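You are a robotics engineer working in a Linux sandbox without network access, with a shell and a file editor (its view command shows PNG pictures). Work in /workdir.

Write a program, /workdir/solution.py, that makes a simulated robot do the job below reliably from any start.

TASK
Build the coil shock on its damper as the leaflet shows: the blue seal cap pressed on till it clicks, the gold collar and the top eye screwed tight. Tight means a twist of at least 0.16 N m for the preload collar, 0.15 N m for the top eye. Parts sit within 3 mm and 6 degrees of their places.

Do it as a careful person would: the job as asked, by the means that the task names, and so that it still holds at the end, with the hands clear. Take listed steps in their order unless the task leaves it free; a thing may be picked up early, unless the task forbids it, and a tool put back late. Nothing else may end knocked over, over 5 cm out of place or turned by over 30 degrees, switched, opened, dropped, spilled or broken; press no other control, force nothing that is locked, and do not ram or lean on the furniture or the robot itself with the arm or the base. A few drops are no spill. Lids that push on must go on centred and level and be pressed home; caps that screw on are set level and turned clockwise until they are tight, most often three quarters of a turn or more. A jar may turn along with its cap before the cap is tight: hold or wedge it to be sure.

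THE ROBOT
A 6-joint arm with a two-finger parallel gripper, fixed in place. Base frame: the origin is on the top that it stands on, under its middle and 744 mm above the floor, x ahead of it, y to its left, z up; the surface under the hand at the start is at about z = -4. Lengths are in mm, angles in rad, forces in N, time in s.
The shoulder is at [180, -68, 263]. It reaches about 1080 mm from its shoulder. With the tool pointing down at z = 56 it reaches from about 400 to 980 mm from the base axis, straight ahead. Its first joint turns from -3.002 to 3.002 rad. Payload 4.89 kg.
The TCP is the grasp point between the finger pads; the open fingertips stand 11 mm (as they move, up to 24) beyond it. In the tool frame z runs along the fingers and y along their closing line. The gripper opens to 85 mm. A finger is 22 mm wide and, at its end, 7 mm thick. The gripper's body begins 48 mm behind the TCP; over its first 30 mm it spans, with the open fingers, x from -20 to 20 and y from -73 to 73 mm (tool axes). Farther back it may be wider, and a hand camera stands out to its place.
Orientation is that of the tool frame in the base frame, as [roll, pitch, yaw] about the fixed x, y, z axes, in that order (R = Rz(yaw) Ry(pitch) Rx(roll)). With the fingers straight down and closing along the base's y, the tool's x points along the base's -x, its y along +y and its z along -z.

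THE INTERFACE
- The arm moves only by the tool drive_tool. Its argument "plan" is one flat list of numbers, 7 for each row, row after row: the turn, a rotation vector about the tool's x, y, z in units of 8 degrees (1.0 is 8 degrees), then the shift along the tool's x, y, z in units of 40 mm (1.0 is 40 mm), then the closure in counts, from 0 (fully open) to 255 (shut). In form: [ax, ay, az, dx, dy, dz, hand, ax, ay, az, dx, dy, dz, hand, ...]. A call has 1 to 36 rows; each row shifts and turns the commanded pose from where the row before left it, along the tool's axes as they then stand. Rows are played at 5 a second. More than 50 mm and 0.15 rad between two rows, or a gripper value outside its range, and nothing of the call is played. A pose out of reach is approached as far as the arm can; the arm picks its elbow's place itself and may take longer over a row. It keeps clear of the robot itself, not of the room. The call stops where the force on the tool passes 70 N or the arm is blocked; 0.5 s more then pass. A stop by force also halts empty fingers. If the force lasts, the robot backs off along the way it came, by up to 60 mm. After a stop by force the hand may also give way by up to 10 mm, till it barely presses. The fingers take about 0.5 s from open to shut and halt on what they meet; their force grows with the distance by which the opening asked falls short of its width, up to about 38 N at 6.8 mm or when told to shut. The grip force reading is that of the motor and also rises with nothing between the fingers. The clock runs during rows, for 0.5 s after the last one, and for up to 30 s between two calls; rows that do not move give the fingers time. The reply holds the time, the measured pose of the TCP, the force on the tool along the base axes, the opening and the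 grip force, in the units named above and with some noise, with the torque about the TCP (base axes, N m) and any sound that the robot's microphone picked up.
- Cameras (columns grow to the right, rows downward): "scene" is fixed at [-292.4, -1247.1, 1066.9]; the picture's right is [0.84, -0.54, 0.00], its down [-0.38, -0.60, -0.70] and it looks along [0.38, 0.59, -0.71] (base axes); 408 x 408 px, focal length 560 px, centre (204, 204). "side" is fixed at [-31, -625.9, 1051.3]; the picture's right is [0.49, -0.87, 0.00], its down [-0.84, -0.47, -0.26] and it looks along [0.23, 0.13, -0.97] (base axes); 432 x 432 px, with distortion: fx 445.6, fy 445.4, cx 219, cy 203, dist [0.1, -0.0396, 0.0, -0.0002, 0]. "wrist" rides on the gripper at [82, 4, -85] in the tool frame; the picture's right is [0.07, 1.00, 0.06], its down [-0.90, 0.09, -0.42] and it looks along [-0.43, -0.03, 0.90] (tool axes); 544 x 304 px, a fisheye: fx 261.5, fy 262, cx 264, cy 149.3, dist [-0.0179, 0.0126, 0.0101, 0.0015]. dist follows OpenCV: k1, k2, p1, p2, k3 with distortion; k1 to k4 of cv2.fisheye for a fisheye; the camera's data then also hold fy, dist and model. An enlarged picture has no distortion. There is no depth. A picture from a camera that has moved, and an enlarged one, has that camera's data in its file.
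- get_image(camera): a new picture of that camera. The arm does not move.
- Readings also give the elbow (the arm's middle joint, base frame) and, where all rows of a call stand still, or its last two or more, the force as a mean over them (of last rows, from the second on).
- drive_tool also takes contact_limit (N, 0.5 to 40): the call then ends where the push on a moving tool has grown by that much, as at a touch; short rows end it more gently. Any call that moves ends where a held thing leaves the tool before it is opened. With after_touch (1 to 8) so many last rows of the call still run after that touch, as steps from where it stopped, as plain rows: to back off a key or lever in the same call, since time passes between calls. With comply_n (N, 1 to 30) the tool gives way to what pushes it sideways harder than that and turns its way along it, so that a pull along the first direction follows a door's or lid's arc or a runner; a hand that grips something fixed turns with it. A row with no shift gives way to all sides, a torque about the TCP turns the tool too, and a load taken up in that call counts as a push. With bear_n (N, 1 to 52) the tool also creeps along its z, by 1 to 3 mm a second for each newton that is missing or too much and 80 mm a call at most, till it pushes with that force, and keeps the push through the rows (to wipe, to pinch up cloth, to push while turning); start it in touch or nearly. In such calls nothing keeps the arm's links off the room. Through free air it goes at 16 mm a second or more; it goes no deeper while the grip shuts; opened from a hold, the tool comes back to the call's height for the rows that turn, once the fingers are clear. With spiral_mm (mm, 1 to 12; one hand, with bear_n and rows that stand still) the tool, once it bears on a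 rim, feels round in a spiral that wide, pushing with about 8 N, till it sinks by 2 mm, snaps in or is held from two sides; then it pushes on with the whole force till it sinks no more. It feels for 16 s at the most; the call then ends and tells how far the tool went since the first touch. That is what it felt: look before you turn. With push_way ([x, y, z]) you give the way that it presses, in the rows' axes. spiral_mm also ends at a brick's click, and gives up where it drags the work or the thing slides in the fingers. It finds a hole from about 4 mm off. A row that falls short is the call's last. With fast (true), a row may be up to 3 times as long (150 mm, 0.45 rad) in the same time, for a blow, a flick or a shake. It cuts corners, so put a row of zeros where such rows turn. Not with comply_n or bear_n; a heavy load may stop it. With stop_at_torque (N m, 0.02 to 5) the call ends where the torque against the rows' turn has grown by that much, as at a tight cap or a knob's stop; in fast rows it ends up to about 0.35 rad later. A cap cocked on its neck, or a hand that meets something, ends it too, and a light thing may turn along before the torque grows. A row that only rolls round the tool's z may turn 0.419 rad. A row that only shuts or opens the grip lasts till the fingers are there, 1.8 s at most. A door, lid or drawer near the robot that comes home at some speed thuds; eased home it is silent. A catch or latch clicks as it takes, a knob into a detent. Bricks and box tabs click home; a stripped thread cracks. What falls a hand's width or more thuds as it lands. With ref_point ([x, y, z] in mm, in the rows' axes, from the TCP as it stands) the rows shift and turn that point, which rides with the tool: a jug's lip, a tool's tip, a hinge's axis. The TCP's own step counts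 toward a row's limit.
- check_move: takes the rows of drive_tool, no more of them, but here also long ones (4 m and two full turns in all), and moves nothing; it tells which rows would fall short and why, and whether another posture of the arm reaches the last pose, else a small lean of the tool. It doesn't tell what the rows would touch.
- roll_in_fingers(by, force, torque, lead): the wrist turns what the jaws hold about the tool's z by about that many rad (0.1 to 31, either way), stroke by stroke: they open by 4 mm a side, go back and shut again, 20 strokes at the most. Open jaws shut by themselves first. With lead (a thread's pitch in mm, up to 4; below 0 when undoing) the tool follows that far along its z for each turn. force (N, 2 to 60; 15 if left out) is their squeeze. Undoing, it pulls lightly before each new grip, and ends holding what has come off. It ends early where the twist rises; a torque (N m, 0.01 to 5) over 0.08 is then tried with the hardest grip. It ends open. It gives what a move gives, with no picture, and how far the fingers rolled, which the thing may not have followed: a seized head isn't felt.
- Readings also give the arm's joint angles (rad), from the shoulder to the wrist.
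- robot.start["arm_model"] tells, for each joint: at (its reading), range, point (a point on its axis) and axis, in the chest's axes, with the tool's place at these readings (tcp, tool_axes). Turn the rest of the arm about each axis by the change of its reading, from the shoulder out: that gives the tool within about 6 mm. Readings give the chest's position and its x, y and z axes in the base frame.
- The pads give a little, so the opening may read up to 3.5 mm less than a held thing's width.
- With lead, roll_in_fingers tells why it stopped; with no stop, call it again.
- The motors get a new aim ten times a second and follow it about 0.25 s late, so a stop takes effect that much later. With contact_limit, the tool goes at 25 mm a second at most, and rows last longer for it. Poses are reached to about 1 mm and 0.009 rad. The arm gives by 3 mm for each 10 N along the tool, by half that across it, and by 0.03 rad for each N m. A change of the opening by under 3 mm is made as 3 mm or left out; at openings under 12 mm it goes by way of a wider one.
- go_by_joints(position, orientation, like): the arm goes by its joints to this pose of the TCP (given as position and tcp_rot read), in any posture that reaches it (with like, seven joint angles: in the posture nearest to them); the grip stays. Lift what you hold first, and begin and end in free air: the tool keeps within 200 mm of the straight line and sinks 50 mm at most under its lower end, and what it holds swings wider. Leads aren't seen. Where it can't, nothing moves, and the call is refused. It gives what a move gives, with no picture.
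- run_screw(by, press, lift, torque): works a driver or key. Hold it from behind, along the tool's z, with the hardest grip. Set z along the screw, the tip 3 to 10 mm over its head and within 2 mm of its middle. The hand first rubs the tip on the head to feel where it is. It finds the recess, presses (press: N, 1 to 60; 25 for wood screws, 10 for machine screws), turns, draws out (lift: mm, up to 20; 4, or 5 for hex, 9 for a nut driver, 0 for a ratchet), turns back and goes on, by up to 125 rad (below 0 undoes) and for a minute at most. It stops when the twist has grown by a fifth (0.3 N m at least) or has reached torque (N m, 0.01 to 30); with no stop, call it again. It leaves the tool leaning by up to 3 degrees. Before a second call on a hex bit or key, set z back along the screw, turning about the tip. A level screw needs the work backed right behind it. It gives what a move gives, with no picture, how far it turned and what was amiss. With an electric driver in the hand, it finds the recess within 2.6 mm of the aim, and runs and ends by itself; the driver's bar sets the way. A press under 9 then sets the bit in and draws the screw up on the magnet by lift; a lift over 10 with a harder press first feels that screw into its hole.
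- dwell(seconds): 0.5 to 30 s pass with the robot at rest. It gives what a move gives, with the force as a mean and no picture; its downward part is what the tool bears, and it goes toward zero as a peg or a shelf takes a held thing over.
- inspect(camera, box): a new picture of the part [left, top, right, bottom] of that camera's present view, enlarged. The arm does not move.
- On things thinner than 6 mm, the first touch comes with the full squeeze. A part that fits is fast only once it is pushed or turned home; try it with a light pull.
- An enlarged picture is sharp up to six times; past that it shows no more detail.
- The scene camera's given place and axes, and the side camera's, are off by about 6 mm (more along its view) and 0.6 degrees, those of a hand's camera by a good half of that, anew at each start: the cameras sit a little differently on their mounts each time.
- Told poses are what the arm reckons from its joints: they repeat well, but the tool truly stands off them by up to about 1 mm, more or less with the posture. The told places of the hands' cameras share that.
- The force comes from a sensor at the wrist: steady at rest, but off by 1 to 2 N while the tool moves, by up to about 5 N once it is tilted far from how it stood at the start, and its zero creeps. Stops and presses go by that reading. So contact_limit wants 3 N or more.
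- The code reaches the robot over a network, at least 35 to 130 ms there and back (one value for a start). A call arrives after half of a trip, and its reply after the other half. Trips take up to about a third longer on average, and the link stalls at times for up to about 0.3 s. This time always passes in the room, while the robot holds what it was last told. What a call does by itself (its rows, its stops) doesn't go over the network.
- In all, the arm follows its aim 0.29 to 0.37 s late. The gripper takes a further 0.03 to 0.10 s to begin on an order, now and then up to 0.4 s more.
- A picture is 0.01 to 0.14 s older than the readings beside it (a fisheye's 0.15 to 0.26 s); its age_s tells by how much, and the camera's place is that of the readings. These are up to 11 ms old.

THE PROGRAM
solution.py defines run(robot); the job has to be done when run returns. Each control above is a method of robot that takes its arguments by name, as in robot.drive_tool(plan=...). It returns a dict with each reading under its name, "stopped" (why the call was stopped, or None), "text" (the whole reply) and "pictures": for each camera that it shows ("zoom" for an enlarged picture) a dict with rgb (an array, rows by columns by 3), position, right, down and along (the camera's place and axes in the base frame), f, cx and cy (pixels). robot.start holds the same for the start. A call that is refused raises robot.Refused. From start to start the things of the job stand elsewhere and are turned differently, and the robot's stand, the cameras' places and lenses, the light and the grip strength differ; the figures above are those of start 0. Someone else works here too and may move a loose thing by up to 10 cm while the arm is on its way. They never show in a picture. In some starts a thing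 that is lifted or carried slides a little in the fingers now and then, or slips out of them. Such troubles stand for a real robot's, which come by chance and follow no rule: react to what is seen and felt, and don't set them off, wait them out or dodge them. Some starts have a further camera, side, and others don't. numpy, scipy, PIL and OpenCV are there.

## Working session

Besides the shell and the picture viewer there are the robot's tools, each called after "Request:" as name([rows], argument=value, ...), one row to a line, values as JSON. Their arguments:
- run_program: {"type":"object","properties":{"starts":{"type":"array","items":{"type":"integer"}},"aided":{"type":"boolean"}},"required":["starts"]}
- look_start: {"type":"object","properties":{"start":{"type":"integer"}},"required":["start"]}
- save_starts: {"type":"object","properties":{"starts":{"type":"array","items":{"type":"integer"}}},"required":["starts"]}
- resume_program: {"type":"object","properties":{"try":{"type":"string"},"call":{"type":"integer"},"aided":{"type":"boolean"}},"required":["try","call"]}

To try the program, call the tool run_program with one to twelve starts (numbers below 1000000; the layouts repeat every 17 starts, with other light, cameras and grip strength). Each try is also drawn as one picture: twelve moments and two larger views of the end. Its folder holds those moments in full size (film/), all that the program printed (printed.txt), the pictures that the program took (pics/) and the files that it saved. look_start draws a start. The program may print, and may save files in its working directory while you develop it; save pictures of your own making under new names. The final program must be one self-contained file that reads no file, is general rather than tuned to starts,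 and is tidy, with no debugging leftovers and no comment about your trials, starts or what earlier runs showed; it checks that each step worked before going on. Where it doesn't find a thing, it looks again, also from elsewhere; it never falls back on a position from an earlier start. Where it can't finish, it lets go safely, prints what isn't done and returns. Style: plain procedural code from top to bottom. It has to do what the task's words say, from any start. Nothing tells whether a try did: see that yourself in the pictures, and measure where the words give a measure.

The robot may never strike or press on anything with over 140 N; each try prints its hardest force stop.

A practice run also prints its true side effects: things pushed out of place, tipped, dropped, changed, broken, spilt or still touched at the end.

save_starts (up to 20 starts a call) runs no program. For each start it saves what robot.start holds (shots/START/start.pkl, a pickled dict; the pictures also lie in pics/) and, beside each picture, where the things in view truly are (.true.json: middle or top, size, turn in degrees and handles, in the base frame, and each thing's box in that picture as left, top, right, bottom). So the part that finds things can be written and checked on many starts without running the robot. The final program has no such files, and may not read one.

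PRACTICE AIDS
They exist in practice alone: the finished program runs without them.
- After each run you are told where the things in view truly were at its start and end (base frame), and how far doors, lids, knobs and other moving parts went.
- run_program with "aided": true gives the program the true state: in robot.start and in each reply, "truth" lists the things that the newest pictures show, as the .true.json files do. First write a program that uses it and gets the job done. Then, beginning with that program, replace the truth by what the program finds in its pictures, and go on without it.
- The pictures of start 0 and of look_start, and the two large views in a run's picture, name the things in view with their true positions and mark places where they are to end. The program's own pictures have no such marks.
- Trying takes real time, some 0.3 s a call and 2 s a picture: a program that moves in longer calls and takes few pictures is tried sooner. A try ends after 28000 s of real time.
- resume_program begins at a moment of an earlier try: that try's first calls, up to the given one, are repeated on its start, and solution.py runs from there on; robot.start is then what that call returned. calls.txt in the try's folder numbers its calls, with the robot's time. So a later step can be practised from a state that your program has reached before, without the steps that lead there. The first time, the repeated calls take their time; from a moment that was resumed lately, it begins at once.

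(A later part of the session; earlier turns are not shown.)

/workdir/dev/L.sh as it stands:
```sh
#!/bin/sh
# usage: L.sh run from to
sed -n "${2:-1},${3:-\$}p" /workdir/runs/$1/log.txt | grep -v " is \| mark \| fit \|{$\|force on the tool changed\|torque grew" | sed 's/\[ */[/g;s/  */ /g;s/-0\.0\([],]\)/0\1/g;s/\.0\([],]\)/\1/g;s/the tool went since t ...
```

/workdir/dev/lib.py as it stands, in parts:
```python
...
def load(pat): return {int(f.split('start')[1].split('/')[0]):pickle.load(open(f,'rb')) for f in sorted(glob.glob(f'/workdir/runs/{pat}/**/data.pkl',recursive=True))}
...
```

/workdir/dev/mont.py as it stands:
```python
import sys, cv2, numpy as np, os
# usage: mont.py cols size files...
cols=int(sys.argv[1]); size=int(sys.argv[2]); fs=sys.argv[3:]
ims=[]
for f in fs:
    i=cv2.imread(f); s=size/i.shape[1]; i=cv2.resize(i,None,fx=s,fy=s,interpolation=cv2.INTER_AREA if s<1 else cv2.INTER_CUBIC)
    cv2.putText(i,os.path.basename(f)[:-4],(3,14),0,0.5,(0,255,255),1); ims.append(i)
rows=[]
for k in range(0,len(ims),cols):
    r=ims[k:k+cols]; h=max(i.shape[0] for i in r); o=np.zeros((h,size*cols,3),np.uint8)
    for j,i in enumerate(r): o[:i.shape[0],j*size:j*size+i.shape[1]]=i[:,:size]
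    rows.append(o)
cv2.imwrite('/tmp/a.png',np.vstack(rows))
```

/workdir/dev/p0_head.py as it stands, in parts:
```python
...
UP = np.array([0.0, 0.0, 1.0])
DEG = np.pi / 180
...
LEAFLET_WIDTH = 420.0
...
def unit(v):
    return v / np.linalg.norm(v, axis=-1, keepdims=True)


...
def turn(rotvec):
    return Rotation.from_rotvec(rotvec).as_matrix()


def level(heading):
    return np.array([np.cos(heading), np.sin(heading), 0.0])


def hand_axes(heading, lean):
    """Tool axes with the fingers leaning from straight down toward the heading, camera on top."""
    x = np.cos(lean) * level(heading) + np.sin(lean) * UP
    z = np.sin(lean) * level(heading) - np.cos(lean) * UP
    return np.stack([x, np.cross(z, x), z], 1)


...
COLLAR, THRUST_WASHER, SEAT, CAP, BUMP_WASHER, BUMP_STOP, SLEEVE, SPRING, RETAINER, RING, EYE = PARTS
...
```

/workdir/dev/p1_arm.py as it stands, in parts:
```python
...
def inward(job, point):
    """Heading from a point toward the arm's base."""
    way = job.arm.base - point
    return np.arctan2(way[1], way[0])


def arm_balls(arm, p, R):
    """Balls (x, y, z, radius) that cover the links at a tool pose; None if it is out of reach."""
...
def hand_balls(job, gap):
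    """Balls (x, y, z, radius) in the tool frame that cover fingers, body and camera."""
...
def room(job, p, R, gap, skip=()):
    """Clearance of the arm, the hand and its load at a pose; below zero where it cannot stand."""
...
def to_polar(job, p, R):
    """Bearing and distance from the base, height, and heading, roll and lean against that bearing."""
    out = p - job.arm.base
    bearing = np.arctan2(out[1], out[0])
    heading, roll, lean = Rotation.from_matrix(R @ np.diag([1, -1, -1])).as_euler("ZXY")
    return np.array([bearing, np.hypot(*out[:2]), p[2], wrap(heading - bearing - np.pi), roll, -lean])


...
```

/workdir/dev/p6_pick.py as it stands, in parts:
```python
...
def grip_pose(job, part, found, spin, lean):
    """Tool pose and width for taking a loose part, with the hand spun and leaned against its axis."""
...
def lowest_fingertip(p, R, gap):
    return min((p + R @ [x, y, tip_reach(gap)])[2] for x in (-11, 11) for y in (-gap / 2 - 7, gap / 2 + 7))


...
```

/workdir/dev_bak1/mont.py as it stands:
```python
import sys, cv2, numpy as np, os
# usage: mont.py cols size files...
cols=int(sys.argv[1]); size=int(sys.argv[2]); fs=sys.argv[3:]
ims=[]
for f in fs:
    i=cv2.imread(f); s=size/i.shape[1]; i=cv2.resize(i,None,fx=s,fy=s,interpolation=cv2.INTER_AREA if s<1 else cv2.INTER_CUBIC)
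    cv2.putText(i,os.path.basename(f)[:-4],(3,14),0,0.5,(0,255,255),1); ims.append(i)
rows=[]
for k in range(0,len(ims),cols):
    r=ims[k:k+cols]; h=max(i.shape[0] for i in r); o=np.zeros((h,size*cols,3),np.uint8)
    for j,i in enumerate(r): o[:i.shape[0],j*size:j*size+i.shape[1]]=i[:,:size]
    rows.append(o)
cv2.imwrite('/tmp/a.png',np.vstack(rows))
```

```bash
cd /workdir && cat > /tmp/q.py <<'E'
exec(open('/workdir/dev/lib.py').read())
J=pickle.load(open('runs/032_start40/job_10.pkl','rb')); job=SimpleNamespace(**J)
print(job.arm, job.mount['position'])
def parts(job,p,R,gap):
    links=arm_balls(job.arm,p,R); hand=hand_balls(job,gap); hand[:,:3]=p+hand[:,:3]@R.T
    balls=np.vstack([links,hand]); xy,z,radius=balls[:,:2],balls[:,2],balls[:,3]
    foot,back=job.leaflet
    ahead, height = (foot - xy) @ back, z - job.table
    beside = np.abs((xy - foot) @ [-back[1], back[0]]) - LEAFLET_WIDTH / 2
    apart = np.maximum.reduce([0.87 * ahead + 0.5 * height, beside, height - 275])
    d=np.minimum(apart, ahead + 200) - radius
    return [(int(i),round(d[i]),round(ahead[i]),round(height[i]),round(beside[i])) for i in np.argsort(d)[:4]],len(links)
print('40',job.leaflet,job.damper,job.table)
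job.leaflet=(np.array([586.6,-161]),level(12*DEG)[:2]); job.table=-4
near=np.array([463.9,-308,-4])
for h in (0,20,40,50,55,60,65):
    hd=inward(job,near)+h*DEG; R=hand_axes(hd,60*DEG); p=near+190*UP-100*level(hd)
    print(h,p,parts(job,p,R,85))
E
python3 /tmp/q.py; W=200 dev/L.sh 032_start40 515 575
```

```text
namespace(base=array([ 60.1,   0. , 263.1]), side=np.float64(134.00888), elbow_side=np.float64(7.0236600000000005), upper=np.float64(425.05655680400196), fore=np.float64(392.03765127385793), wrist=np.float64(100.04022000000002), tool=np.float64(242.03362000000004)) [ 77.93  -2.55 -77.18]
40 (array([ 539.85, -336.31]), array([0.96, 0.28])) [ 343.98 -449.93   -5.68] -5.679035673604405
0 [ 543.41 -368.65  186.  ] ([(19, 80, -16, 280, 102), (18, 81, -38, 299, 127), (20, 90, 6, 260, 76), (16, 91, -51, 311, 143)], 21)
20 [ 559.36 -337.8   186.  ] ([(16, 8, -119, 311, 60), (18, 15, -101, 299, 50), (17, 20, -131, 319, 66), (19, 31, -72, 280, 33)], 21)
40 [ 563.79 -303.35  186.  ] ([(16, -16, -155, 311, -42), (17, -14, -168, 319, -39), (18, -13, -134, 299, -45), (19, 6, -101, 280, -50)], 21)
50 [ 561.47 -286.07  186.  ] ([(17, -18, -172, 319, -95), (18, -17, -138, 299, -95), (16, -16, -159, 311, -95), (19, 3, -104, 280, -95)], 21)
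55 [ 559.18 -277.65  186.  ] ([(17, -16, -170, 319, -124), (16, -16, -158, 311, -122), (18, -16, -137, 299, -120), (19, 4, -103, 280, -117)], 21)
60 [ 556.18 -269.47  186.  ] ([(16, -16, -154, 311, -149), (17, -12, -166, 319, -151), (18, -12, -133, 299, -145), (19, 7, -100, 280, -139)], 21)
65 [ 552.47 -261.57  186.  ] ([(16, -16, -148, 311, -175), (18, -7, -128, 299, -170), (17, -6, -160, 319, -179), (19, 11, -95, 280, -161)], 21)
 1358 #898 } sight_on_damper -> <[344.5 -449.3 168.2] ax[0, 0, 1] score=0.65 height=172.05 f111> TRUE [344, -450, 168] yaw -107.0 tilt 0
 1358 #898 === INSTALL 10 top eye real 1567 cpu 96
 1363 #902 } examine -> <[532.7 -636.7 4.1] ax[0.91, 0.19, -0.37] score=0.84 merit=0.95 f112> TRUE [527, -638, 6] yaw 98.0 tilt 112
 1370 #904 hover top eye <[532.7 -636.7 4.1] ax[0.91, 0.19, -0.37] score=0.84 merit=0.95 f112> -> [.. 0.00 1.40] head -118 lean -32 gap 85.2
 1390 #919 } pick_up -> <[4.7 -0. 20.3] ax[0.98, 0, -0.17]> head -119 lean -32 gap 25.2
 1413 #927 set_down [[[539.7 -639.6 23.7] ..]] -> True 
 1413 #927 } free_hand -> True head -119 lean -32 gap 38.0
 1419 #931 } examine -> <[531.3 -638.2 4.4] ax[0.91, 0.17, -0.39] score=0.82 merit=0.95 f114> TRUE [526, -638, 6] yaw 97.0 tilt 113
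 1423 #933 hover top eye <[531.3 -638.2 4.4] ax[0.91, 0.17, -0.39] score=0.82 merit=0.95 f114> -> [.. 0.00 1.40] head -120 lean -33 gap 85.2
 1446 #950 } pick_up -> <[5.5 0. 20.7] ax[0.99, -0.01, -0.17]> head -120 lean -33 gap 25.2
 1470 #958 set_down [[[538.1 -640. 24.7] ..]] -> True 
 1470 #958 } free_hand -> True head -120 lean -33 gap 38.0
 1475 #962 } examine -> <[530.9 -638.7 5. ] ax[0.9, 0.16, -0.4] score=0.81 merit=0.93 f116> TRUE [526, -639, 6] yaw 96.0 tilt 113
 1480 #964 hover top eye <[530.9 -638.7 5. ] ax[0.9, 0.16, -0.4] score=0.81 merit=0.93 f116> -> [.. 0.00 1.40] head -121 lean -34 gap 84.8
 1497 #977 } pick_up -> <[5. 0. 21.6] ax[0.98, 0, -0.18]> head -120 lean -34 gap 25.2
 1522 #985 set_down [[[539.5 -640.7 25.1] ..]] -> True 
 1522 #985 } free_hand -> True head -120 lean -34 gap 38.0
 1527 #989 } examine -> <[530.7 -638.9 5.2] ax[0.9, 0.16, -0.41] score=0.80 merit=0.93 f118> TRUE [526, -639, 6] yaw 96.0 tilt 113
 1531 #991 hover top eye <[530.7 -638.9 5.2] ax[0.9, 0.16, -0.41] score=0.80 merit=0.93 f118> -> [.. 0.00 1.40] head -121 lean -34 gap 84.8
 1545 #1001 } pick_up -> <[5.2 -0. 19.6] ax[0.98, 0, -0.17]> head -120 lean -33 gap 25.2
 1570 #1009 set_down [[[537.9 -641.3 23.5] ..]] -> True 
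 1570 #1009 } free_hand -> True head -120 lean -33 gap 38.0
 1575 #1013 } examine -> <[529.2 -640.4 5.4] ax[0.89, 0.14, -0.43] score=0.80 merit=0.93 f120> TRUE [524, -640, 7] yaw 95.0 tilt 115
 1579 #1015 hover top eye <[529.2 -640.4 5.4] ax[0.89, 0.14, -0.43] score=0.80 merit=0.93 f120> -> [.. 0.00 1.57] head -122 lean -26 gap 84.8
 1602 #1032 } pick_up -> <[2.6 0. 20.8] ax[1, 0, 0]> head -121 lean -25 gap 25.2
 1607 #1034 carry_to_rod top eye <[2.6 0. 20.8] ax[1, 0, 0]> 75 -> None head -48 lean 90 gap 25.2
```

```bash
cd /workdir && python3 dev/mont.py 2 600 runs/032_start47/film/09_14s.png runs/032_start47/film/10_19s.png; ls shots/13/pics shots/6/pics
```

```text
shots/13/pics:
000_scene.json
000_scene.png
000_scene.true.json
000_side.json
000_side.png
000_side.true.json
000_wrist.json
000_wrist.png
000_wrist.true.json

shots/6/pics:
000_scene.json
000_scene.png
000_scene.true.json
000_side.json
000_side.png
000_side.true.json
000_wrist.json
000_wrist.png
000_wrist.true.json
```

View /tmp/a.png

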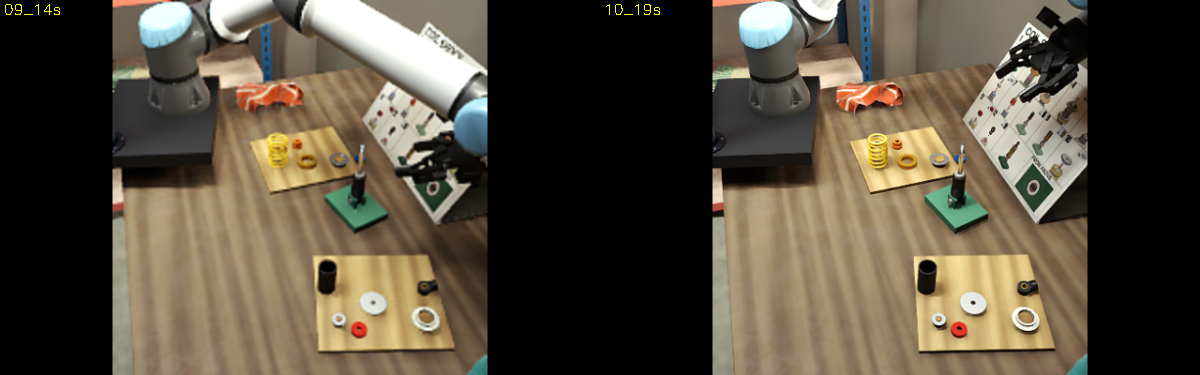

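```bash
cd /workdir && grep -n "INSTALL" runs/032_start44/log.txt; grep -n "mark  coil\|mark  seal" runs/032_start44/log.txt | cut -c1-150;  n=$(grep -n "INSTALL 3" runs/032_start44/log.txt | cut -d: -f1); sed -n "$n,$((n+22))p" runs/032_start44/log.txt | cut -c1-200; cat runs/032_start44/printed.txt | head
```

```text
95:   197 #94   === INSTALL 0 preload collar real 439 cpu 91
164:   484 #281  === INSTALL 1 thrust washer real 712 cpu 94
191:   547 #332  === INSTALL 2 spring seat real 777 cpu 95
219:   598 #371  === INSTALL 3 seal cap real 823 cpu 97
270:   704 #447  === INSTALL 4 bump washer real 927 cpu 99
301:   777 #506  === INSTALL 5 bump stop real 1006 cpu 100
334:   854 #561  === INSTALL 6 dust sleeve real 1089 cpu 102
362:   920 #612  === INSTALL 7 coil spring real 1145 cpu 103
14:    51 #48     mark  coil spring [424.   -6.9  51.4] .. -> None 
26:    74 #54     mark  seal cap [367.1  21.9  13.5] .. -> None 
222:   604 #375   mark  seal cap [367.3  21.7  13.9] .. -> None 
232:   616 #386   mark  seal cap [368.1  21.9  13.2] .. -> None 
   598 #371  === INSTALL 3 seal cap real 823 cpu 97
   600 #372  examine  seal cap [367.1  21.9  13.5] {
   604 #375   is seal cap <[367.3  21.7  13.9] ax[-0.0, -0.0, 1.0] score=0.89 merit=1.03 f055>
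   604 #375   mark  seal cap [367.3  21.7  13.9] .. -> None 
   604 #375  } examine -> <[367.3  21.7  13.9] ax[-0.0, -0.0, 1.0] score=0.89 merit=1.03 f055> TRUE [367.0, 21.0, 13.0] yaw 89.0 tilt 0
   604 #375  pick_up  seal cap <[367.3  21.7  13.9] ax[-0.0, -0.0, 1.0] score=0.89 merit=1.03 f055> {
   608 #377   hover  seal cap <[367.3  21.7  13.9] ax[-0.0, -0.0, 1.0] score=0.89 merit=1.03 f055> -> [.. 2.02 0.94] head 65 lean 54 gap 85.7
   608 #378   fit pick_up <[367.5  22.2  13. ] ax[-0.0, -0.0, 1.0] score=0.82 f056>
   612 #381   !  stopped in row 2: the force on the tool passed its limit at 87 N (the readings are from af [371.6  36.4  89.1] [-0.6, 3.5, 9.1] 41.8
   612 #381  free_hand  seal cap the hand was stopped while lining up {
   613 #382  } free_hand -> None head 65 lean 53 gap 41.8
   615 #383  examine  seal cap [367.3  21.7  13.9] {
   616 #386   is seal cap <[368.1  21.9  13.2] ax[0.0, -0.0, 1.0] score=0.85 merit=1.00 f057>
   616 #386   mark  seal cap [368.1  21.9  13.2] .. -> None 
   616 #386  } examine -> <[368.1  21.9  13.2] ax[0.0, -0.0, 1.0] score=0.85 merit=1.00 f057> TRUE [368.0, 21.0, 13.0] yaw 89.0 tilt 0
   616 #386  pick_up  seal cap <[368.1  21.9  13.2] ax[0.0, -0.0, 1.0] score=0.85 merit=1.00 f057> {
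   620 #389   hover  seal cap <[368.1  21.9  13.2] ax[0.0, -0.0, 1.0] score=0.85 merit=1.00 f057> -> [.. 3.47 0.82] head 103 lean 47 gap 85.3
   620 #390   fit pick_up <[367.7  21.8  13.4] ax[0.0, -0.0, 1.0] score=0.85 f058>
   638 #404  } pick_up -> <[-8.2 -0.  20.5] ax[0.73, -0.01, -0.68]> head 103 lean 47 gap 29.5
   644 #406  carry_to_rod  seal cap <[-8.2 -0.  20.5] ax[0.73, -0.01, -0.68]> 0 -> None head 0 lean 47 gap 29.5
   644 #406  sight_held  seal cap <[-8.2 -0.  20.5] ax[0.73, -0.01, -0.68]> {
   644 #407   fit sight_held <[-8.9  0.  21.5] ax[0.73, -0.01, -0.68] score=0.88 f059>
   644 #407   fit sight_held <[-8.8  0.  21.2] ax[0.74, -0.01, -0.67] score=0.87 f060>
seal cap: the hand was stopped while lining up
coil spring: the coil spring was not found
coil spring: the coil spring was not found
coil spring: the coil spring was not found
coil spring: the coil spring was not found
coil spring: the coil spring was not found
coil spring: the coil spring was not found
coil spring: the coil spring was not found
coil spring: the coil spring was not found
coil spring: the coil spring was not found
```

```bash
cd /workdir && grep -n "mark  top" runs/032_start45/log.txt | cut -c1-150 | head -3;  n=$(grep -n "INSTALL 10" runs/032_start45/log.txt | cut -d: -f1); sed -n "$n,$((n+10))p" runs/032_start45/log.txt | cut -c1-200; cat > /tmp/q.py <<'E'
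exec(open('/workdir/dev/lib.py').read())
J=pickle.load(open('runs/032_start45/job_10.pkl','rb')); job=SimpleNamespace(**J)
print(job.leaflet,job.damper,job.table,job.scale)
for k,v in job.posts.items(): print(k,np.round(v).tolist()[:30])
E
python3 /tmp/q.py
```

```text
77:   146 #81     mark  top eye [ 498.9 -451.5    6.5] .. -> None 
447:  1184 #804   mark  top eye [ 499.9 -451.5    6.9] .. -> None 
454:  1189 #809   mark  top eye [ 499.3 -451.1    5.7] .. -> None 
  1180 #800  === INSTALL 10 top eye real 1347 cpu 91
  1182 #801  examine  top eye [ 498.9 -451.5    6.5] {
  1184 #804   is top eye <[ 499.9 -451.5    6.9] ax[0.78, 0.55, -0.31] score=0.84 merit=0.95 f107>
  1184 #804   mark  top eye [ 499.9 -451.5    6.9] .. -> None 
  1184 #804  } examine -> <[ 499.9 -451.5    6.9] ax[0.78, 0.55, -0.31] score=0.84 merit=0.95 f107> TRUE [495.0, -454.0, 9.0] yaw 132.0 tilt 108
  1184 #804  pick_up  top eye <[ 499.9 -451.5    6.9] ax[0.78, 0.55, -0.31] score=0.84 merit=0.95 f107> {
  1184 #804  free_hand  top eye there is no room to take the top eye {
  1187 #805  } free_hand -> None head -26 lean 42 gap 85.0
  1188 #806  examine  top eye [ 499.9 -451.5    6.9] {
  1189 #809   is top eye <[ 499.3 -451.1    5.7] ax[0.78, 0.55, -0.31] score=0.84 merit=0.95 f108>
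  1189 #809   mark  top eye [ 499.3 -451.1    5.7] .. -> None 
(array([ 608.52, -277.33]), array([0.99, 0.1 ])) [ 394.82 -360.36   -5.86] -5.862879616111566 1.0648599342186784
pegs [[492.0, -164.0, 20.0, 19.0], [552.0, -596.0, 20.0, 19.0], [383.0, -635.0, 11.0, 20.0]]
stand [[395.0, -360.0, 81.0, 12.0]]
rod [[395.0, -360.0, 5.0, 191.0]]
stack [[395.0, -360.0, 23.0, 50.0], [395.0, -360.0, 16.0, 111.0], [395.0, -360.0, 26.0, 77.0], [395.0, -360.0, 25.0, 79.0], [395.0, -360.0, 25.0, 89.0], [395.0, -360.0, 15.0, 115.0], [395.0, -360.0, 13.0, 117.0], [395.0, -360.0, 14.0, 136.0], [395.0, -360.0, 18.0, 154.0], [395.0, -360.0, 26.0, 168.0], [395.0, -360.0, 25.0, 173.0], [395.0, -360.0, 15.0, 182.0]]
top eye [[480.0, -465.0, 13.0, 27.0], [490.0, -458.0, 13.0, 23.0], [499.0, -451.0, 13.0, 19.0], [509.0, -444.0, 13.0, 15.0]]
clutter [[545.0, -871.0, 25.0, 64.0], [575.0, -871.0, 25.0, 64.0], [605.0, -871.0, 25.0, 64.0], [515.0, -841.0, 25.0, 64.0], [545.0, -841.0, 25.0, 64.0], [575.0, -841.0, 25.0, 64.0], [605.0, -841.0, 25.0, 64.0], [635.0, -841.0, 25.0, 64.0], [515.0, -811.0, 25.0, 64.0], [545.0, -811.0, 25.0, 64.0], [575.0, -811.0, 25.0, 64.0], [605.0, -811.0, 25.0, 64.0], [635.0, -811.0, 25.0, 64.0], [665.0, -811.0, 25.0, 64.0], [575.0, -781.0, 25.0, 64.0], [605.0, -781.0, 25.0, 64.0], [635.0, -781.0, 25.0, 64.0], [665.0, -781.0, 25.0, 64.0], [695.0, -781.0, 25.0, 64.0], [575.0, -751.0, 25.0, 64.0], [605.0, -751.0, 25.0, 64.0], [635.0, -751.0, 25.0, 64.0], [665.0, -751.0, 25.0, 64.0], [695.0, -751.0, 25.0, 64.0], [725.0, -751.0, 25.0, 64.0], [635.0, -721.0, 25.0, 64.0], [665.0, -721.0, 25.0, 64.0], [245.0, 59.0, 25.0, 64.0], [275.0, 59.0, 25.0, 64.0], [215.0, 89.0, 25.0, 64.0]]
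```

View /workdir/runs/032_start45/film.png

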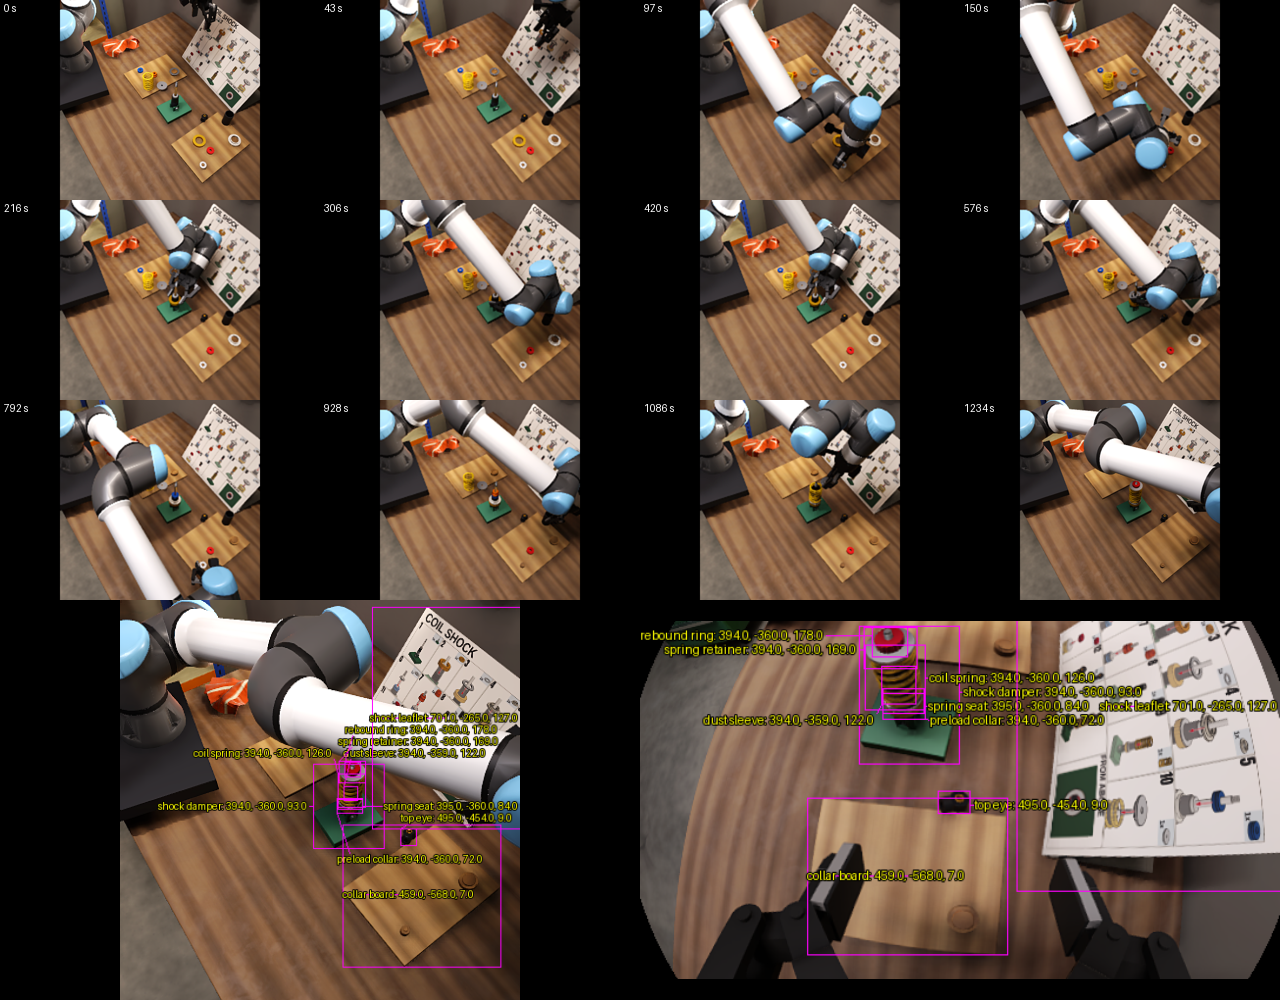

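```bash
cd /workdir && cat > /tmp/q.py <<'E'
exec(open('/workdir/dev/lib.py').read())
J=pickle.load(open('runs/032_start45/job_10.pkl','rb')); job=SimpleNamespace(**J)
ax=unit(np.array([0.78,0.55,-0.31])); 
axes=turn(UP*np.arctan2(ax[1],ax[0]))@turn([0,108*DEG,0]); print(axes[:,2])
found=SimpleNamespace(centre=np.array([499.9,-451.5,6.9]),axes=axes)
for spin in (0,np.pi):
  for lean in (60,70,80,90,100,110,-60,-70,-80,-90,-100):
    p,R,w=grip_pose(job,EYE,found,spin,lean*DEG)
    if R[2,2]>-0.3: continue
    L=job.leaflet; 
    r=[round(room(job,p+l*UP,R,g,['top eye']),1) for l,g in ((0,w),(0,w+13),(50,w+13))]
    job.leaflet=None; r2=round(room(job,p,R,w,['top eye']),1); job.leaflet=L
    print(spin,lean,p,to_polar(job,p,R)[3:]/DEG,'tip',round(lowest_fingertip(p,R,w)-job.table,1),r,r2)
E
python3 /tmp/q.py
```

```text
[ 0.78  0.55 -0.31]
0 60 [ 507.75 -445.96   24.23] [-99.93   0.   -48.  ] tip 6.0 [np.float64(-18.5), np.float64(-18.5), np.float64(6.5)] -7.4
0 70 [ 506.16 -447.08   25.66] [-99.75   0.   -38.  ] tip 6.0 [np.float64(-3.5), np.float64(-3.5), np.float64(21.5)] 17.0
0 80 [ 504.82 -448.03   26.31] [-99.6   0.  -28. ] tip 6.0 [np.float64(13.5), np.float64(13.5), np.float64(38.5)] 23.5
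0 90 [ 504.96 -447.93   26.17] [-99.62   0.   -18.  ] tip 6.0 [np.float64(25.7), np.float64(25.7), np.float64(53.0)] 25.7
0 100 [ 502.01 -450.02   25.23] [-99.3   0.   -8. ] tip 6.0 [np.float64(29.8), np.float64(28.1), np.float64(47.8)] 29.8
0 110 [ 499.4  -451.85   24.3 ] [-99.01   0.     2.  ] tip 6.0 [np.float64(29.4), np.float64(27.1), np.float64(42.4)] 29.4
3.141592653589793 -60 [ 507.75 -445.96   24.23] [80.07  0.   48.  ] tip 6.0 [np.float64(-2.1), np.float64(-2.1), np.float64(22.9)] 18.7
3.141592653589793 -70 [ 506.16 -447.08   25.66] [80.25  0.   38.  ] tip 6.0 [np.float64(22.0), np.float64(22.0), np.float64(51.2)] 22.0
3.141592653589793 -80 [ 504.82 -448.03   26.31] [80.4  0.  28. ] tip 6.0 [np.float64(23.5), np.float64(23.5), np.float64(51.8)] 23.5
3.141592653589793 -90 [ 504.96 -447.93   26.17] [80.38  0.   18.  ] tip 6.0 [np.float64(25.7), np.float64(25.7), np.float64(53.0)] 25.7
3.141592653589793 -100 [ 502.01 -450.02   25.23] [80.7  0.   8. ] tip 6.0 [np.float64(29.8), np.float64(28.1), np.float64(47.8)] 29.8
```

```bash
cd /workdir && ls runs/032_start45/pics | tail -3; python3 dev/mont.py 3 400 runs/032_start45/f107.jpg runs/032_start45/f108.jpg runs/032_start40/f112.jpg
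```

```text
900_zoom.png
905_zoom.json
905_zoom.png
```

View /tmp/a.png

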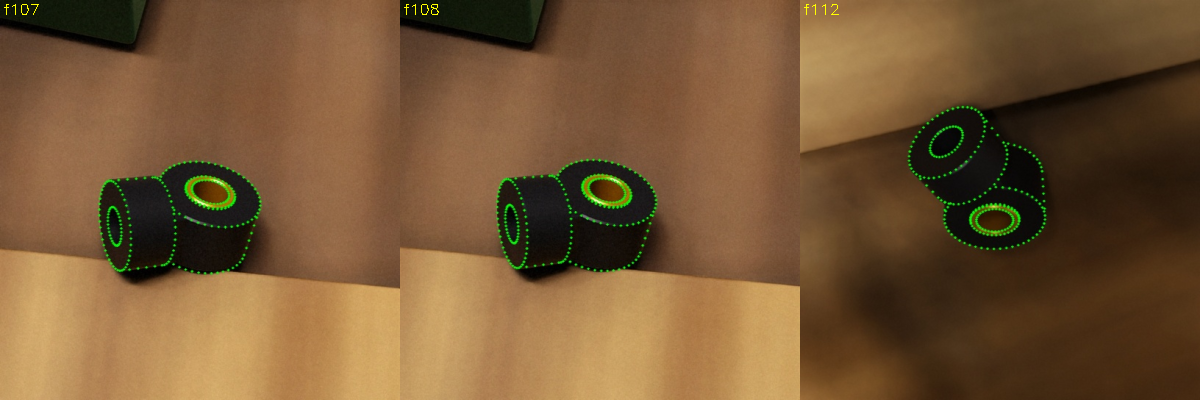

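```bash
cd /workdir && n=$(grep -n "INSTALL 8" runs/032_start37/log.txt | cut -d: -f1); W=190 dev/L.sh 032_start37 $n $((n+135)); cat runs/032_start37/printed.txt | head -8
```

```text
 975 #666 === INSTALL 8 spring retainer real 1165 cpu 82
 981 #670 } examine -> <[35.9 344.5 9.6] ax[-0.38, -0.09, 0.92] score=0.75 merit=0.90 f092> TRUE [36, 343, 6] yaw -42.0 tilt 25
 986 #672 hover spring retainer <[35.9 344.5 9.6] ax[-0.38, -0.09, 0.92] score=0.75 merit=0.90 f092> -> [.. 5.76 0.56] head -81 lean 9 gap 84.9
 1000 #683 } pick_up -> <[-6.8 0. 20.7] ax[0.53, 0, -0.85]> head -82 lean 8 gap 48.1
 1005 #686 } free_hand -> None head 0 lean 32 gap 36.8
 1010 #690 } examine -> None TRUE [-55, 567, 0] yaw -31.0 tilt 180
 1018 #700 } examine -> None TRUE [-55, 567, 0] yaw -31.0 tilt 180
 1024 #703 } examine -> <[-54.9 567.5 -3.5] ax[0, 0, 1] score=0.82 merit=0.85 f094> TRUE [-55, 567, 0] yaw -31.0 tilt 180
 1024 #703 } search -> <[-54.9 567.5 -3.5] ax[0, 0, 1] score=0.82 merit=0.85 f094> head -26 lean 42 gap 85.1
 1029 #704 } free_hand -> None head -26 lean 42 gap 85.1
 1032 #708 } examine -> <[-54.5 568.8 -1.2] ax[0, 0, 1] score=0.67 merit=0.69 f095> TRUE [-55, 567, 0] yaw -31.0 tilt 180
 1036 #710 hover spring retainer <[-54.5 568.8 -1.2] ax[0, 0, 1] score=0.67 merit=0.69 f095> -> [.. 3.37 0.38] head -88 lean 22 gap 85.1
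 1054 #724 } pick_up -> <[-4.5 -0. 24.7] ax[0.37, 0, -0.93]> head -88 lean 22 gap 40.0
 1057 #726 carry_to_rod spring retainer <[-4.5 -0. 24.7] ax[0.37, 0, -0.93]> 0 -> None head -0 lean 22 gap 40.0
 1057 #727 } sight_held -> <[-2.7 2.9 26.1] ax[0.37, 0, -0.93] score=0.82 f098> head -0 lean 22 gap 40.0
 1057 #728 sight_rod -> True [171.7 498.8 -3.3]
 1066 #735 sink [-4.4 2.8 30.2] 189 4 5 -> True [0.3 -0.1] z 188.9
 1076 #742 sink [-4.4 2.8 30.2] 181.00 0.60 -> True [-0. 0.1] z 182.0
 1077 #743 sink [-4.4 2.8 30.2] 164.90 4 5 -> True [0.4 0. ] z 164.8
 1079 #745 sink [-4.4 2.8 30.2] 156.90 0.60 -> False [-0. 0.] z 164.1
 1080 #746 sink [-4.4 2.8 30.2] 156.90 0.60 -> False [-0. 0.] z 164.1
 1087 #750 } free_hand -> None head 0 lean 22 gap 50.8
 1091 #754 } sight_on_damper -> <[172.4 499.4 161.4] ax[0.01, 0.01, 1] score=0.76 height=163.72 f100> TRUE [172, 499, 166] yaw 38.0 tilt 179
 1091 #754 === INSTALL 9 rebound ring real 1302 cpu 92
 1095 #758 } examine -> <[189.4 618.5 10.3] ax[0, 0, 1] score=0.68 merit=0.83 f101> TRUE [190, 618, 9] yaw 168.0 tilt 0
 1098 #760 hover rebound ring <[189.4 618.5 10.3] ax[0, 0, 1] score=0.68 merit=0.83 f101> -> [.. 4.58 0.38] head 4 lean 22 gap 84.9
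 1116 #774 } pick_up -> <[-5.7 -0. 22.1] ax[0.37, 0, -0.93]> head 4 lean 22 gap 28.1
 1118 #776 carry_to_rod rebound ring <[-5.7 -0. 22.1] ax[0.37, 0, -0.93]> 0 -> None head 0 lean 22 gap 28.1
 1118 #777 } sight_held -> <[-5.7 0. 22.1] ax[0.37, 0, -0.93] score=0.62 f103> head 0 lean 22 gap 28.1
 1118 #778 sight_rod -> True [171.7 498.7 -3.3]
 1126 #785 sink [-7.3 0. 26.2] 189 4 5 -> True [-0.4 0.6] z 188.5
 1136 #792 sink [-7.3 0. 26.2] 181.00 0.60 -> True [-0.2 0.4] z 181.9
 1137 #793 sink [-7.3 0. 26.2] 173.90 4 5 -> True [-0.3 0.1] z 174.1
 1144 #800 sink [-7.3 0. 26.2] 165.90 0.60 -> False [-0. 0.2] z 173.4
 1146 #801 sink [-7.3 0. 26.2] 165.90 0.60 -> False [-0.2 -0.3] z 173.4
 1156 #802 bear_down 4 2 -> None {'spiral_mm': 2} [172. 502.1 198.1] [1.6, -0.9, 0.5] {'went': [-0.1, 0.7, -0.1]}
 1157 #803 sink [-7.3 0. 26.2] 165.90 0.60 -> False [-0.2 0.3] z 173.3
 1161 #804 bear_down 6 2 -> None {'spiral_mm': 3} [173.2 501.4 198. ] [-0.1, 1.3, -0.7] {'went': [1.2, -0.9, 0]}
 1163 #805 sink [-7.3 0. 26.2] 165.90 0.60 -> False [0.7 -0.2] z 173.2
 1163 #805 } lower_onto_rod -> False landed 5.3 F [0.9, 0, -0.3]
 1169 #808 carry_to_rod rebound ring <[-5.7 0. 22.1] ax[0.37, 0, -0.93] score=0.62 f103> 45 -> None head 42 lean 22 gap 28.1
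 1169 #809 } sight_held -> <[-5.9 0. 22. ] ax[0.37, 0, -0.93] score=0.56 f106> head 42 lean 22 gap 28.1
 1169 #810 sight_rod -> True [171.9 498.6 -3.3]
 1172 #813 sink [-7.5 -0. 26.1] 189 4 5 -> True [0.3 -0. ] z 188.7
 1177 #815 sink [-7.5 -0. 26.1] 181.00 0.60 -> True [-0.2 -0.1] z 181.4
 1178 #816 sink [-7.5 -0. 26.1] 173.90 4 5 -> True [-0. -0.3] z 174.2
 1181 #819 sink [-7.5 -0. 26.1] 165.90 0.60 -> False [0.1 0.4] z 173.1
 1183 #820 sink [-7.5 -0. 26.1] 165.90 0.60 -> False [0.1 0.3] z 173.1
 1187 #821 bear_down 4 2 -> None {'spiral_mm': 2} [170.1 501.8 197.9] [0.6, -0.8, 0.4] {'went': [-0.5, 0.6, -0.1]}
 1188 #822 sink [-7.5 -0. 26.1] 165.90 0.60 -> False [-0.4 0.6] z 173.2
 1192 #823 bear_down 6 2 -> None {'spiral_mm': 3} [171.1 501. 197.7] [-0.3, 0.4, 0.2] {'went': [1.1, -0.8, -0.1]}
 1193 #824 sink [-7.5 -0. 26.1] 165.90 0.60 -> False [0.6 -0. ] z 173.0
 1193 #824 } lower_onto_rod -> False landed 5.1 F [0, -0.1, 0.2]
 1201 #827 carry_to_rod rebound ring <[-5.9 0. 22. ] ax[0.37, 0, -0.93] score=0.56 f106> -45 -> None head -42 lean 22 gap 28.1
 1201 #828 } sight_held -> <[-5.9 -0. 21.9] ax[0.37, 0, -0.93] score=0.59 f109> head -42 lean 22 gap 28.1
 1201 #829 sight_rod -> True [171.6 498.9 -3.3]
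 1205 #832 sink [-7.5 -0. 26. ] 189 4 5 -> True [0. 0.2] z 188.8
 1208 #834 sink [-7.5 -0. 26. ] 181.00 0.60 -> False [-0.1 -0.1] z 183.9
 1210 #835 sink [-7.5 -0. 26. ] 181.00 0.60 -> True [-0.2 -0. ] z 182.0
 1211 #836 sink [-7.5 -0. 26. ] 173.90 4 5 -> True [0. 0.6] z 173.7
 1216 #840 sink [-7.5 -0. 26. ] 165.90 0.60 -> False [0.1 -0.1] z 172.8
 1217 #841 sink [-7.5 -0. 26. ] 165.90 0.60 -> False [-0. -0.] z 172.8
 1227 #842 bear_down 4 2 -> None {'spiral_mm': 2} [173.8 500.6 197.4] [2, -0.5, 0] {'went': [-0.2, 0.2, -0.1]}
 1228 #843 sink [-7.5 -0. 26. ] 165.90 0.60 -> False [0. 0.1] z 172.7
 1233 #844 bear_down 6 2 -> None {'spiral_mm': 3} [174.6 499.8 197.5] [0.1, 0.7, 0] {'went': [0.9, -0.9, -0.1]}
 1234 #845 sink [-7.5 -0. 26. ] 165.90 0.60 -> False [0.7 -0.5] z 172.7
thrust washer: the part left the fingers
spring retainer: the part left the fingers
spring retainer: there is no room to take the spring retainer
spring retainer: the part left the fingers
rebound ring: the rebound ring does not go onto the damper
rebound ring: the rebound ring is not on its seat
rebound ring: the rebound ring is not on its seat
rebound ring: the rebound ring is not on its seat
```

```bash
cd /workdir && n=$(grep -n "INSTALL 7" runs/032_start39/log.txt | cut -d: -f1); W=190 dev/L.sh 032_start39 $n $((n+70)); cat runs/032_start39/printed.txt | head -4
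```

```text
 949 #631 === INSTALL 7 coil spring real 1169 cpu 105
 954 #635 } examine -> <[205.4 -269.7 45.2] ax[0, 0, 1] score=0.76 merit=0.86 f086> TRUE [205, -271, 44] yaw 165.0 tilt 0
 957 #637 hover coil spring <[205.4 -269.7 45.2] ax[0, 0, 1] score=0.76 merit=0.86 f086> -> [.. 1.27 0.38] head 3 lean 22 gap 84.8
 974 #650 } pick_up -> <[-7.3 0. 32.5] ax[0.37, 0, -0.93]> head 3 lean 22 gap 46.8
 978 #652 carry_to_rod coil spring <[-7.3 0. 32.5] ax[0.37, 0, -0.93]> 0 -> None head 0 lean 22 gap 46.8
 978 #653 } sight_held -> <[-6.8 -0.4 32.9] ax[0.37, 0, -0.93] score=0.74 f088> head 0 lean 22 gap 46.8
 978 #654 sight_rod -> True [228.1 -548.3 -4.6]
 983 #656 sink [-21.9 -0.3 70.6] 154 4 5 -> True [-0.1 -0.5] z 154.8
 991 #663 sink [-21.9 -0.3 70.6] 146.00 0.60 -> False [-0.4 -0.7] z 152.7
 994 #664 sink [-21.9 -0.3 70.6] 146.00 0.60 -> True [-0.3 -0.3] z 146.0
 998 #665 sink [-21.9 -0.3 70.6] 88.90 4 5 -> False [-0.6 -0.2] z 93.2
 1000 #666 sink [-21.9 -0.3 70.6] 80.90 0.60 -> False [-0.7 -0.3] z 93.2
 1002 #667 sink [-21.9 -0.3 70.6] 80.90 0.60 -> False [-0.7 -0.2] z 93.2
 1009 #668 bear_down 4 2 -> None {'spiral_mm': 2} [229.8 -555.8 156.2] [0.3, -2, 0.7] {'went': [0.1, -1.8, -6.6]}
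 1011 #669 sink [-21.9 -0.3 70.6] 80.90 0.60 -> False [-0.5 -0.8] z 86.6
 1011 #669 } lower_onto_rod -> True landed 3.7 F [0.2, -2, 0.4]
 1018 #675 } sight_on_damper -> <[228.1 -549. 118.9] ax[0.01, 0, 1] score=0.75 height=122.75 f091> TRUE [228, -550, 118] yaw 152.0 tilt 0
 1018 #675 === INSTALL 8 spring retainer real 1355 cpu 108
 1024 #679 } examine -> <[239.3 -822.1 17.3] ax[0, 0, 1] score=0.90 merit=1.05 f092> TRUE [240, -822, 16] yaw -26.0 tilt 0
 1027 #681 hover spring retainer <[239.3 -822.1 17.3] ax[0, 0, 1] score=0.90 merit=1.05 f092> -> [.. 7.12 0.38] head -54 lean 22 gap 85.3
 1048 #698 weigh -> 3.10 
 1056 #702 rock_loose spring retainer <[-3.7 -0. 21. ] ax[0.37, 0, -0.93]> -> None 
 1059 #704 } free_hand -> None head -54 lean 22 gap 58.4
 1062 #708 } examine -> <[239.7 -821.8 20.4] ax[0, 0, 1] score=0.90 merit=1.04 f094> TRUE [240, -822, 19] yaw -25.0 tilt 2
 1065 #710 hover spring retainer <[239.7 -821.8 20.4] ax[0, 0, 1] score=0.90 merit=1.04 f094> -> [.. 3.81 0.38] head -62 lean 22 gap 85.3
 1090 #731 weigh -> 2.30 
 1098 #735 rock_loose spring retainer <[-3.6 -0. 20.4] ax[0.37, 0, -0.93]> -> None 
 1101 #737 } free_hand -> None head -62 lean 21 gap 59.6
 1104 #741 } examine -> <[241.3 -822.1 17.8] ax[0, 0, 1] score=0.89 merit=1.04 f096> TRUE [241, -822, 17] yaw -31.0 tilt 3
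 1107 #743 hover spring retainer <[241.3 -822.1 17.8] ax[0, 0, 1] score=0.89 merit=1.04 f096> -> [.. 3.83 0.38] head -62 lean 22 gap 85.3
 1131 #762 weigh -> 1.75 
 1134 #764 } free_hand -> None head -62 lean 22 gap 37.7
thrust washer: the part left the fingers
spring retainer: the spring retainer sat fast on its peg
spring retainer: the spring retainer sat fast on its peg
spring retainer: the part left the fingers
```

```bash
cd /workdir && n=$(grep -n "1134 #764" runs/032_start39/log.txt | tail -1| cut -d: -f1); sed -n "$((n-4)),$((n+45))p" runs/032_start39/log.txt | grep -v " is \|mark\|{$" | sed 's/\[ */[/g;s/  */ /g' | cut -c1-190; grep "^ *10[0-9][0-9] .*!" runs/032_start37/log.txt | cut -c1-200; python3 dev/mont.py 4 300 runs/032_start37/f09[4-8].jpg runs/032_start37/f100.jpg runs/032_start39/f10[1-6].jpg
```

```text
 1107 #744 fit pick_up <[241.8 -822. 18.1] ax[0.0, -0.0, 1.0] score=0.77 f097>
 1131 #762 weigh -> 1.75 
 1134 #764 } free_hand -> None head -62 lean 22 gap 37.7
 1137 #768 } examine -> <[224. -819. 15.8] ax[-0.45, 0.07, 0.89] score=0.92 merit=1.07 f098> TRUE [224.0, -820.0, 15.0] yaw -32.0 tilt 27
 1149 #771 hover spring retainer <[224. -819. 15.8] ax[-0.45, 0.07, 0.89] score=0.92 merit=1.07 f098> -> [.. 0.89 0.56] head 84 lean 5 gap 84.8
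 1149 #772 fit pick_up <[224.4 -819. 15.8] ax[-0.45, 0.07, 0.89] score=0.82 f099>
 1171 #789 weigh -> 0.15 
 1173 #790 } pick_up -> <[-6.8 0. 20.7] ax[0.53, -0.01, -0.85]> head 84 lean 5 gap 45.6
 1177 #792 carry_to_rod spring retainer <[-6.8 0. 20.7] ax[0.53, -0.01, -0.85]> 0 -> None head -0 lean 32 gap 45.6
 1177 #793 fit sight_held <[-6.8 0. 21.1] ax[0.53, -0.01, -0.85] score=0.79 f100>
 1177 #793 fit sight_held <[-7.2 0.1 21.6] ax[0.6, -0.02, -0.8] score=0.81 f101>
 1177 #793 } sight_held -> <[-6.6 0. 20.9] ax[0.53, -0.01, -0.85] score=0.79 f100> head 0 lean 32 gap 45.6
 1177 #794 fit sight_rod <[228.1 -548.4 -4.6] ax[0.0, 0.0, 1.0] score=0.85 f102>
 1177 #794 sight_rod -> True [228.1 -548.4 -4.6]
 1181 #797 sink [-9. 0. 24.6] 189 4 5 -> True [-0.2 -0.3] z 188.3
 1189 #802 sink [-9. 0. 24.6] 181.00 0.60 -> True [-0.1 0. ] z 181.4
 1190 #803 sink [-9. 0. 24.6] 164.90 4 5 -> True [-0.2 -0.1] z 164.5
 1193 #805 ! stopped in row 6: the force on the tool changed by as much as was asked; the commanded pos [229.5 -553.5 185.5] [0.2, -2.6, 0.6] 45.6
 1193 #805 sink [-9. 0. 24.6] 156.90 0.60 -> False [-0.1 0. ] z 163.4
 1193 #805 } lower_onto_rod -> True landed 4.5 F [0.2, -2.6, 0.6]
 1201 #811 fit fit_on_damper <[228.2 -548.6 161.3] ax[0.0, -0.0, 1.0] score=0.45 f103>
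 1213 #820 fit fit_on_damper <[228.3 -548.4 161.4] ax[0.0, -0.01, 1.0] score=0.41 f104>
 1215 #824 fit fit_on_damper <[228.2 -548.4 161.4] ax[-0.0, -0.0, 1.0] score=0.41 f105>
 1231 #834 find_stand [228.1 -548.4 -4.6] -> [[252.1 -516.1 -4.6] [pic pic pic]] 
 1235 #838 fit sight_rod <[246.9 -521.2 -4.6] ax[0.0, 0.0, 1.0] score=0.05 f106>
 1235 #838 sight_rod -> False [252.1 -516.1 -4.6]
 1235 #838 follow_damper -> True 
 1236 #841 fit fit_on_damper <[252.1 -516.1 171.4] ax[-0.0, 0.0, 1.0] score=0.04 f107>
 1248 #849 fit fit_on_damper <[251.8 -516.1 166.2] ax[-0.0, -0.0, 1.0] score=0.13 f108>
 1250 #853 fit fit_on_damper <[252.4 -516.2 161.7] ax[-0.0, -0.0, 1.0] score=0.12 f109>
 1250 #853 } sight_on_damper -> None TRUE [228.0, -549.0, 162.0] yaw -109.0 tilt 8
 1250 #853 } sight_on_damper -> None TRUE [228.0, -549.0, 162.0] yaw -109.0 tilt 8
 1252 #854 } free_hand -> None head 145 lean 62 gap 85.3
 1254 #858 fit fit_on_damper <[252.1 -516.1 164.6] ax[0.0, 0.0, 1.0] score=0.14 f110>
 1266 #864 fit fit_on_damper <[252. -516. 171.1] ax[0.0, 0.0, 1.0] score=0.06 f111>
 1268 #867 fit fit_on_damper <[251.9 -515.9 165.8] ax[0.0, 0.0, 1.0] score=0.11 f112>
 1279 #877 find_stand [252.1 -516.1 -4.6] -> [[244.1 -528.1 -4.6] [pic pic pic]] 
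 1283 #881 fit sight_rod <[237.4 -534.4 -4.6] ax[0.0, 0.0, 1.0] score=0.10 f113>
  1004 #685   ! thud stopped in row 17: the held thing left the tool; the commanded pose is now the measured on [ 46.7 557.7 221.9] [0.7, -0.4, 0.0] 36.8
  1079 #745    !  stopped in row 2: the force on the tool changed by as much as was asked; the commanded pos [176.2 505.2 191.4] [1.4, -0.6, 0.3] 39.6
  1080 #746    !  stopped in row 3: the force on the tool changed by as much as was asked; the commanded pos [176.2 505.2 191.4] [1.5, -0.7, 0.1] 39.6
  1083 #747    !  stopped in row 2: the held thing left the tool; the commanded pose is now the measured one [175.2 505.9 190.1] [1.1, -0.6, -0.3] 38.0
```

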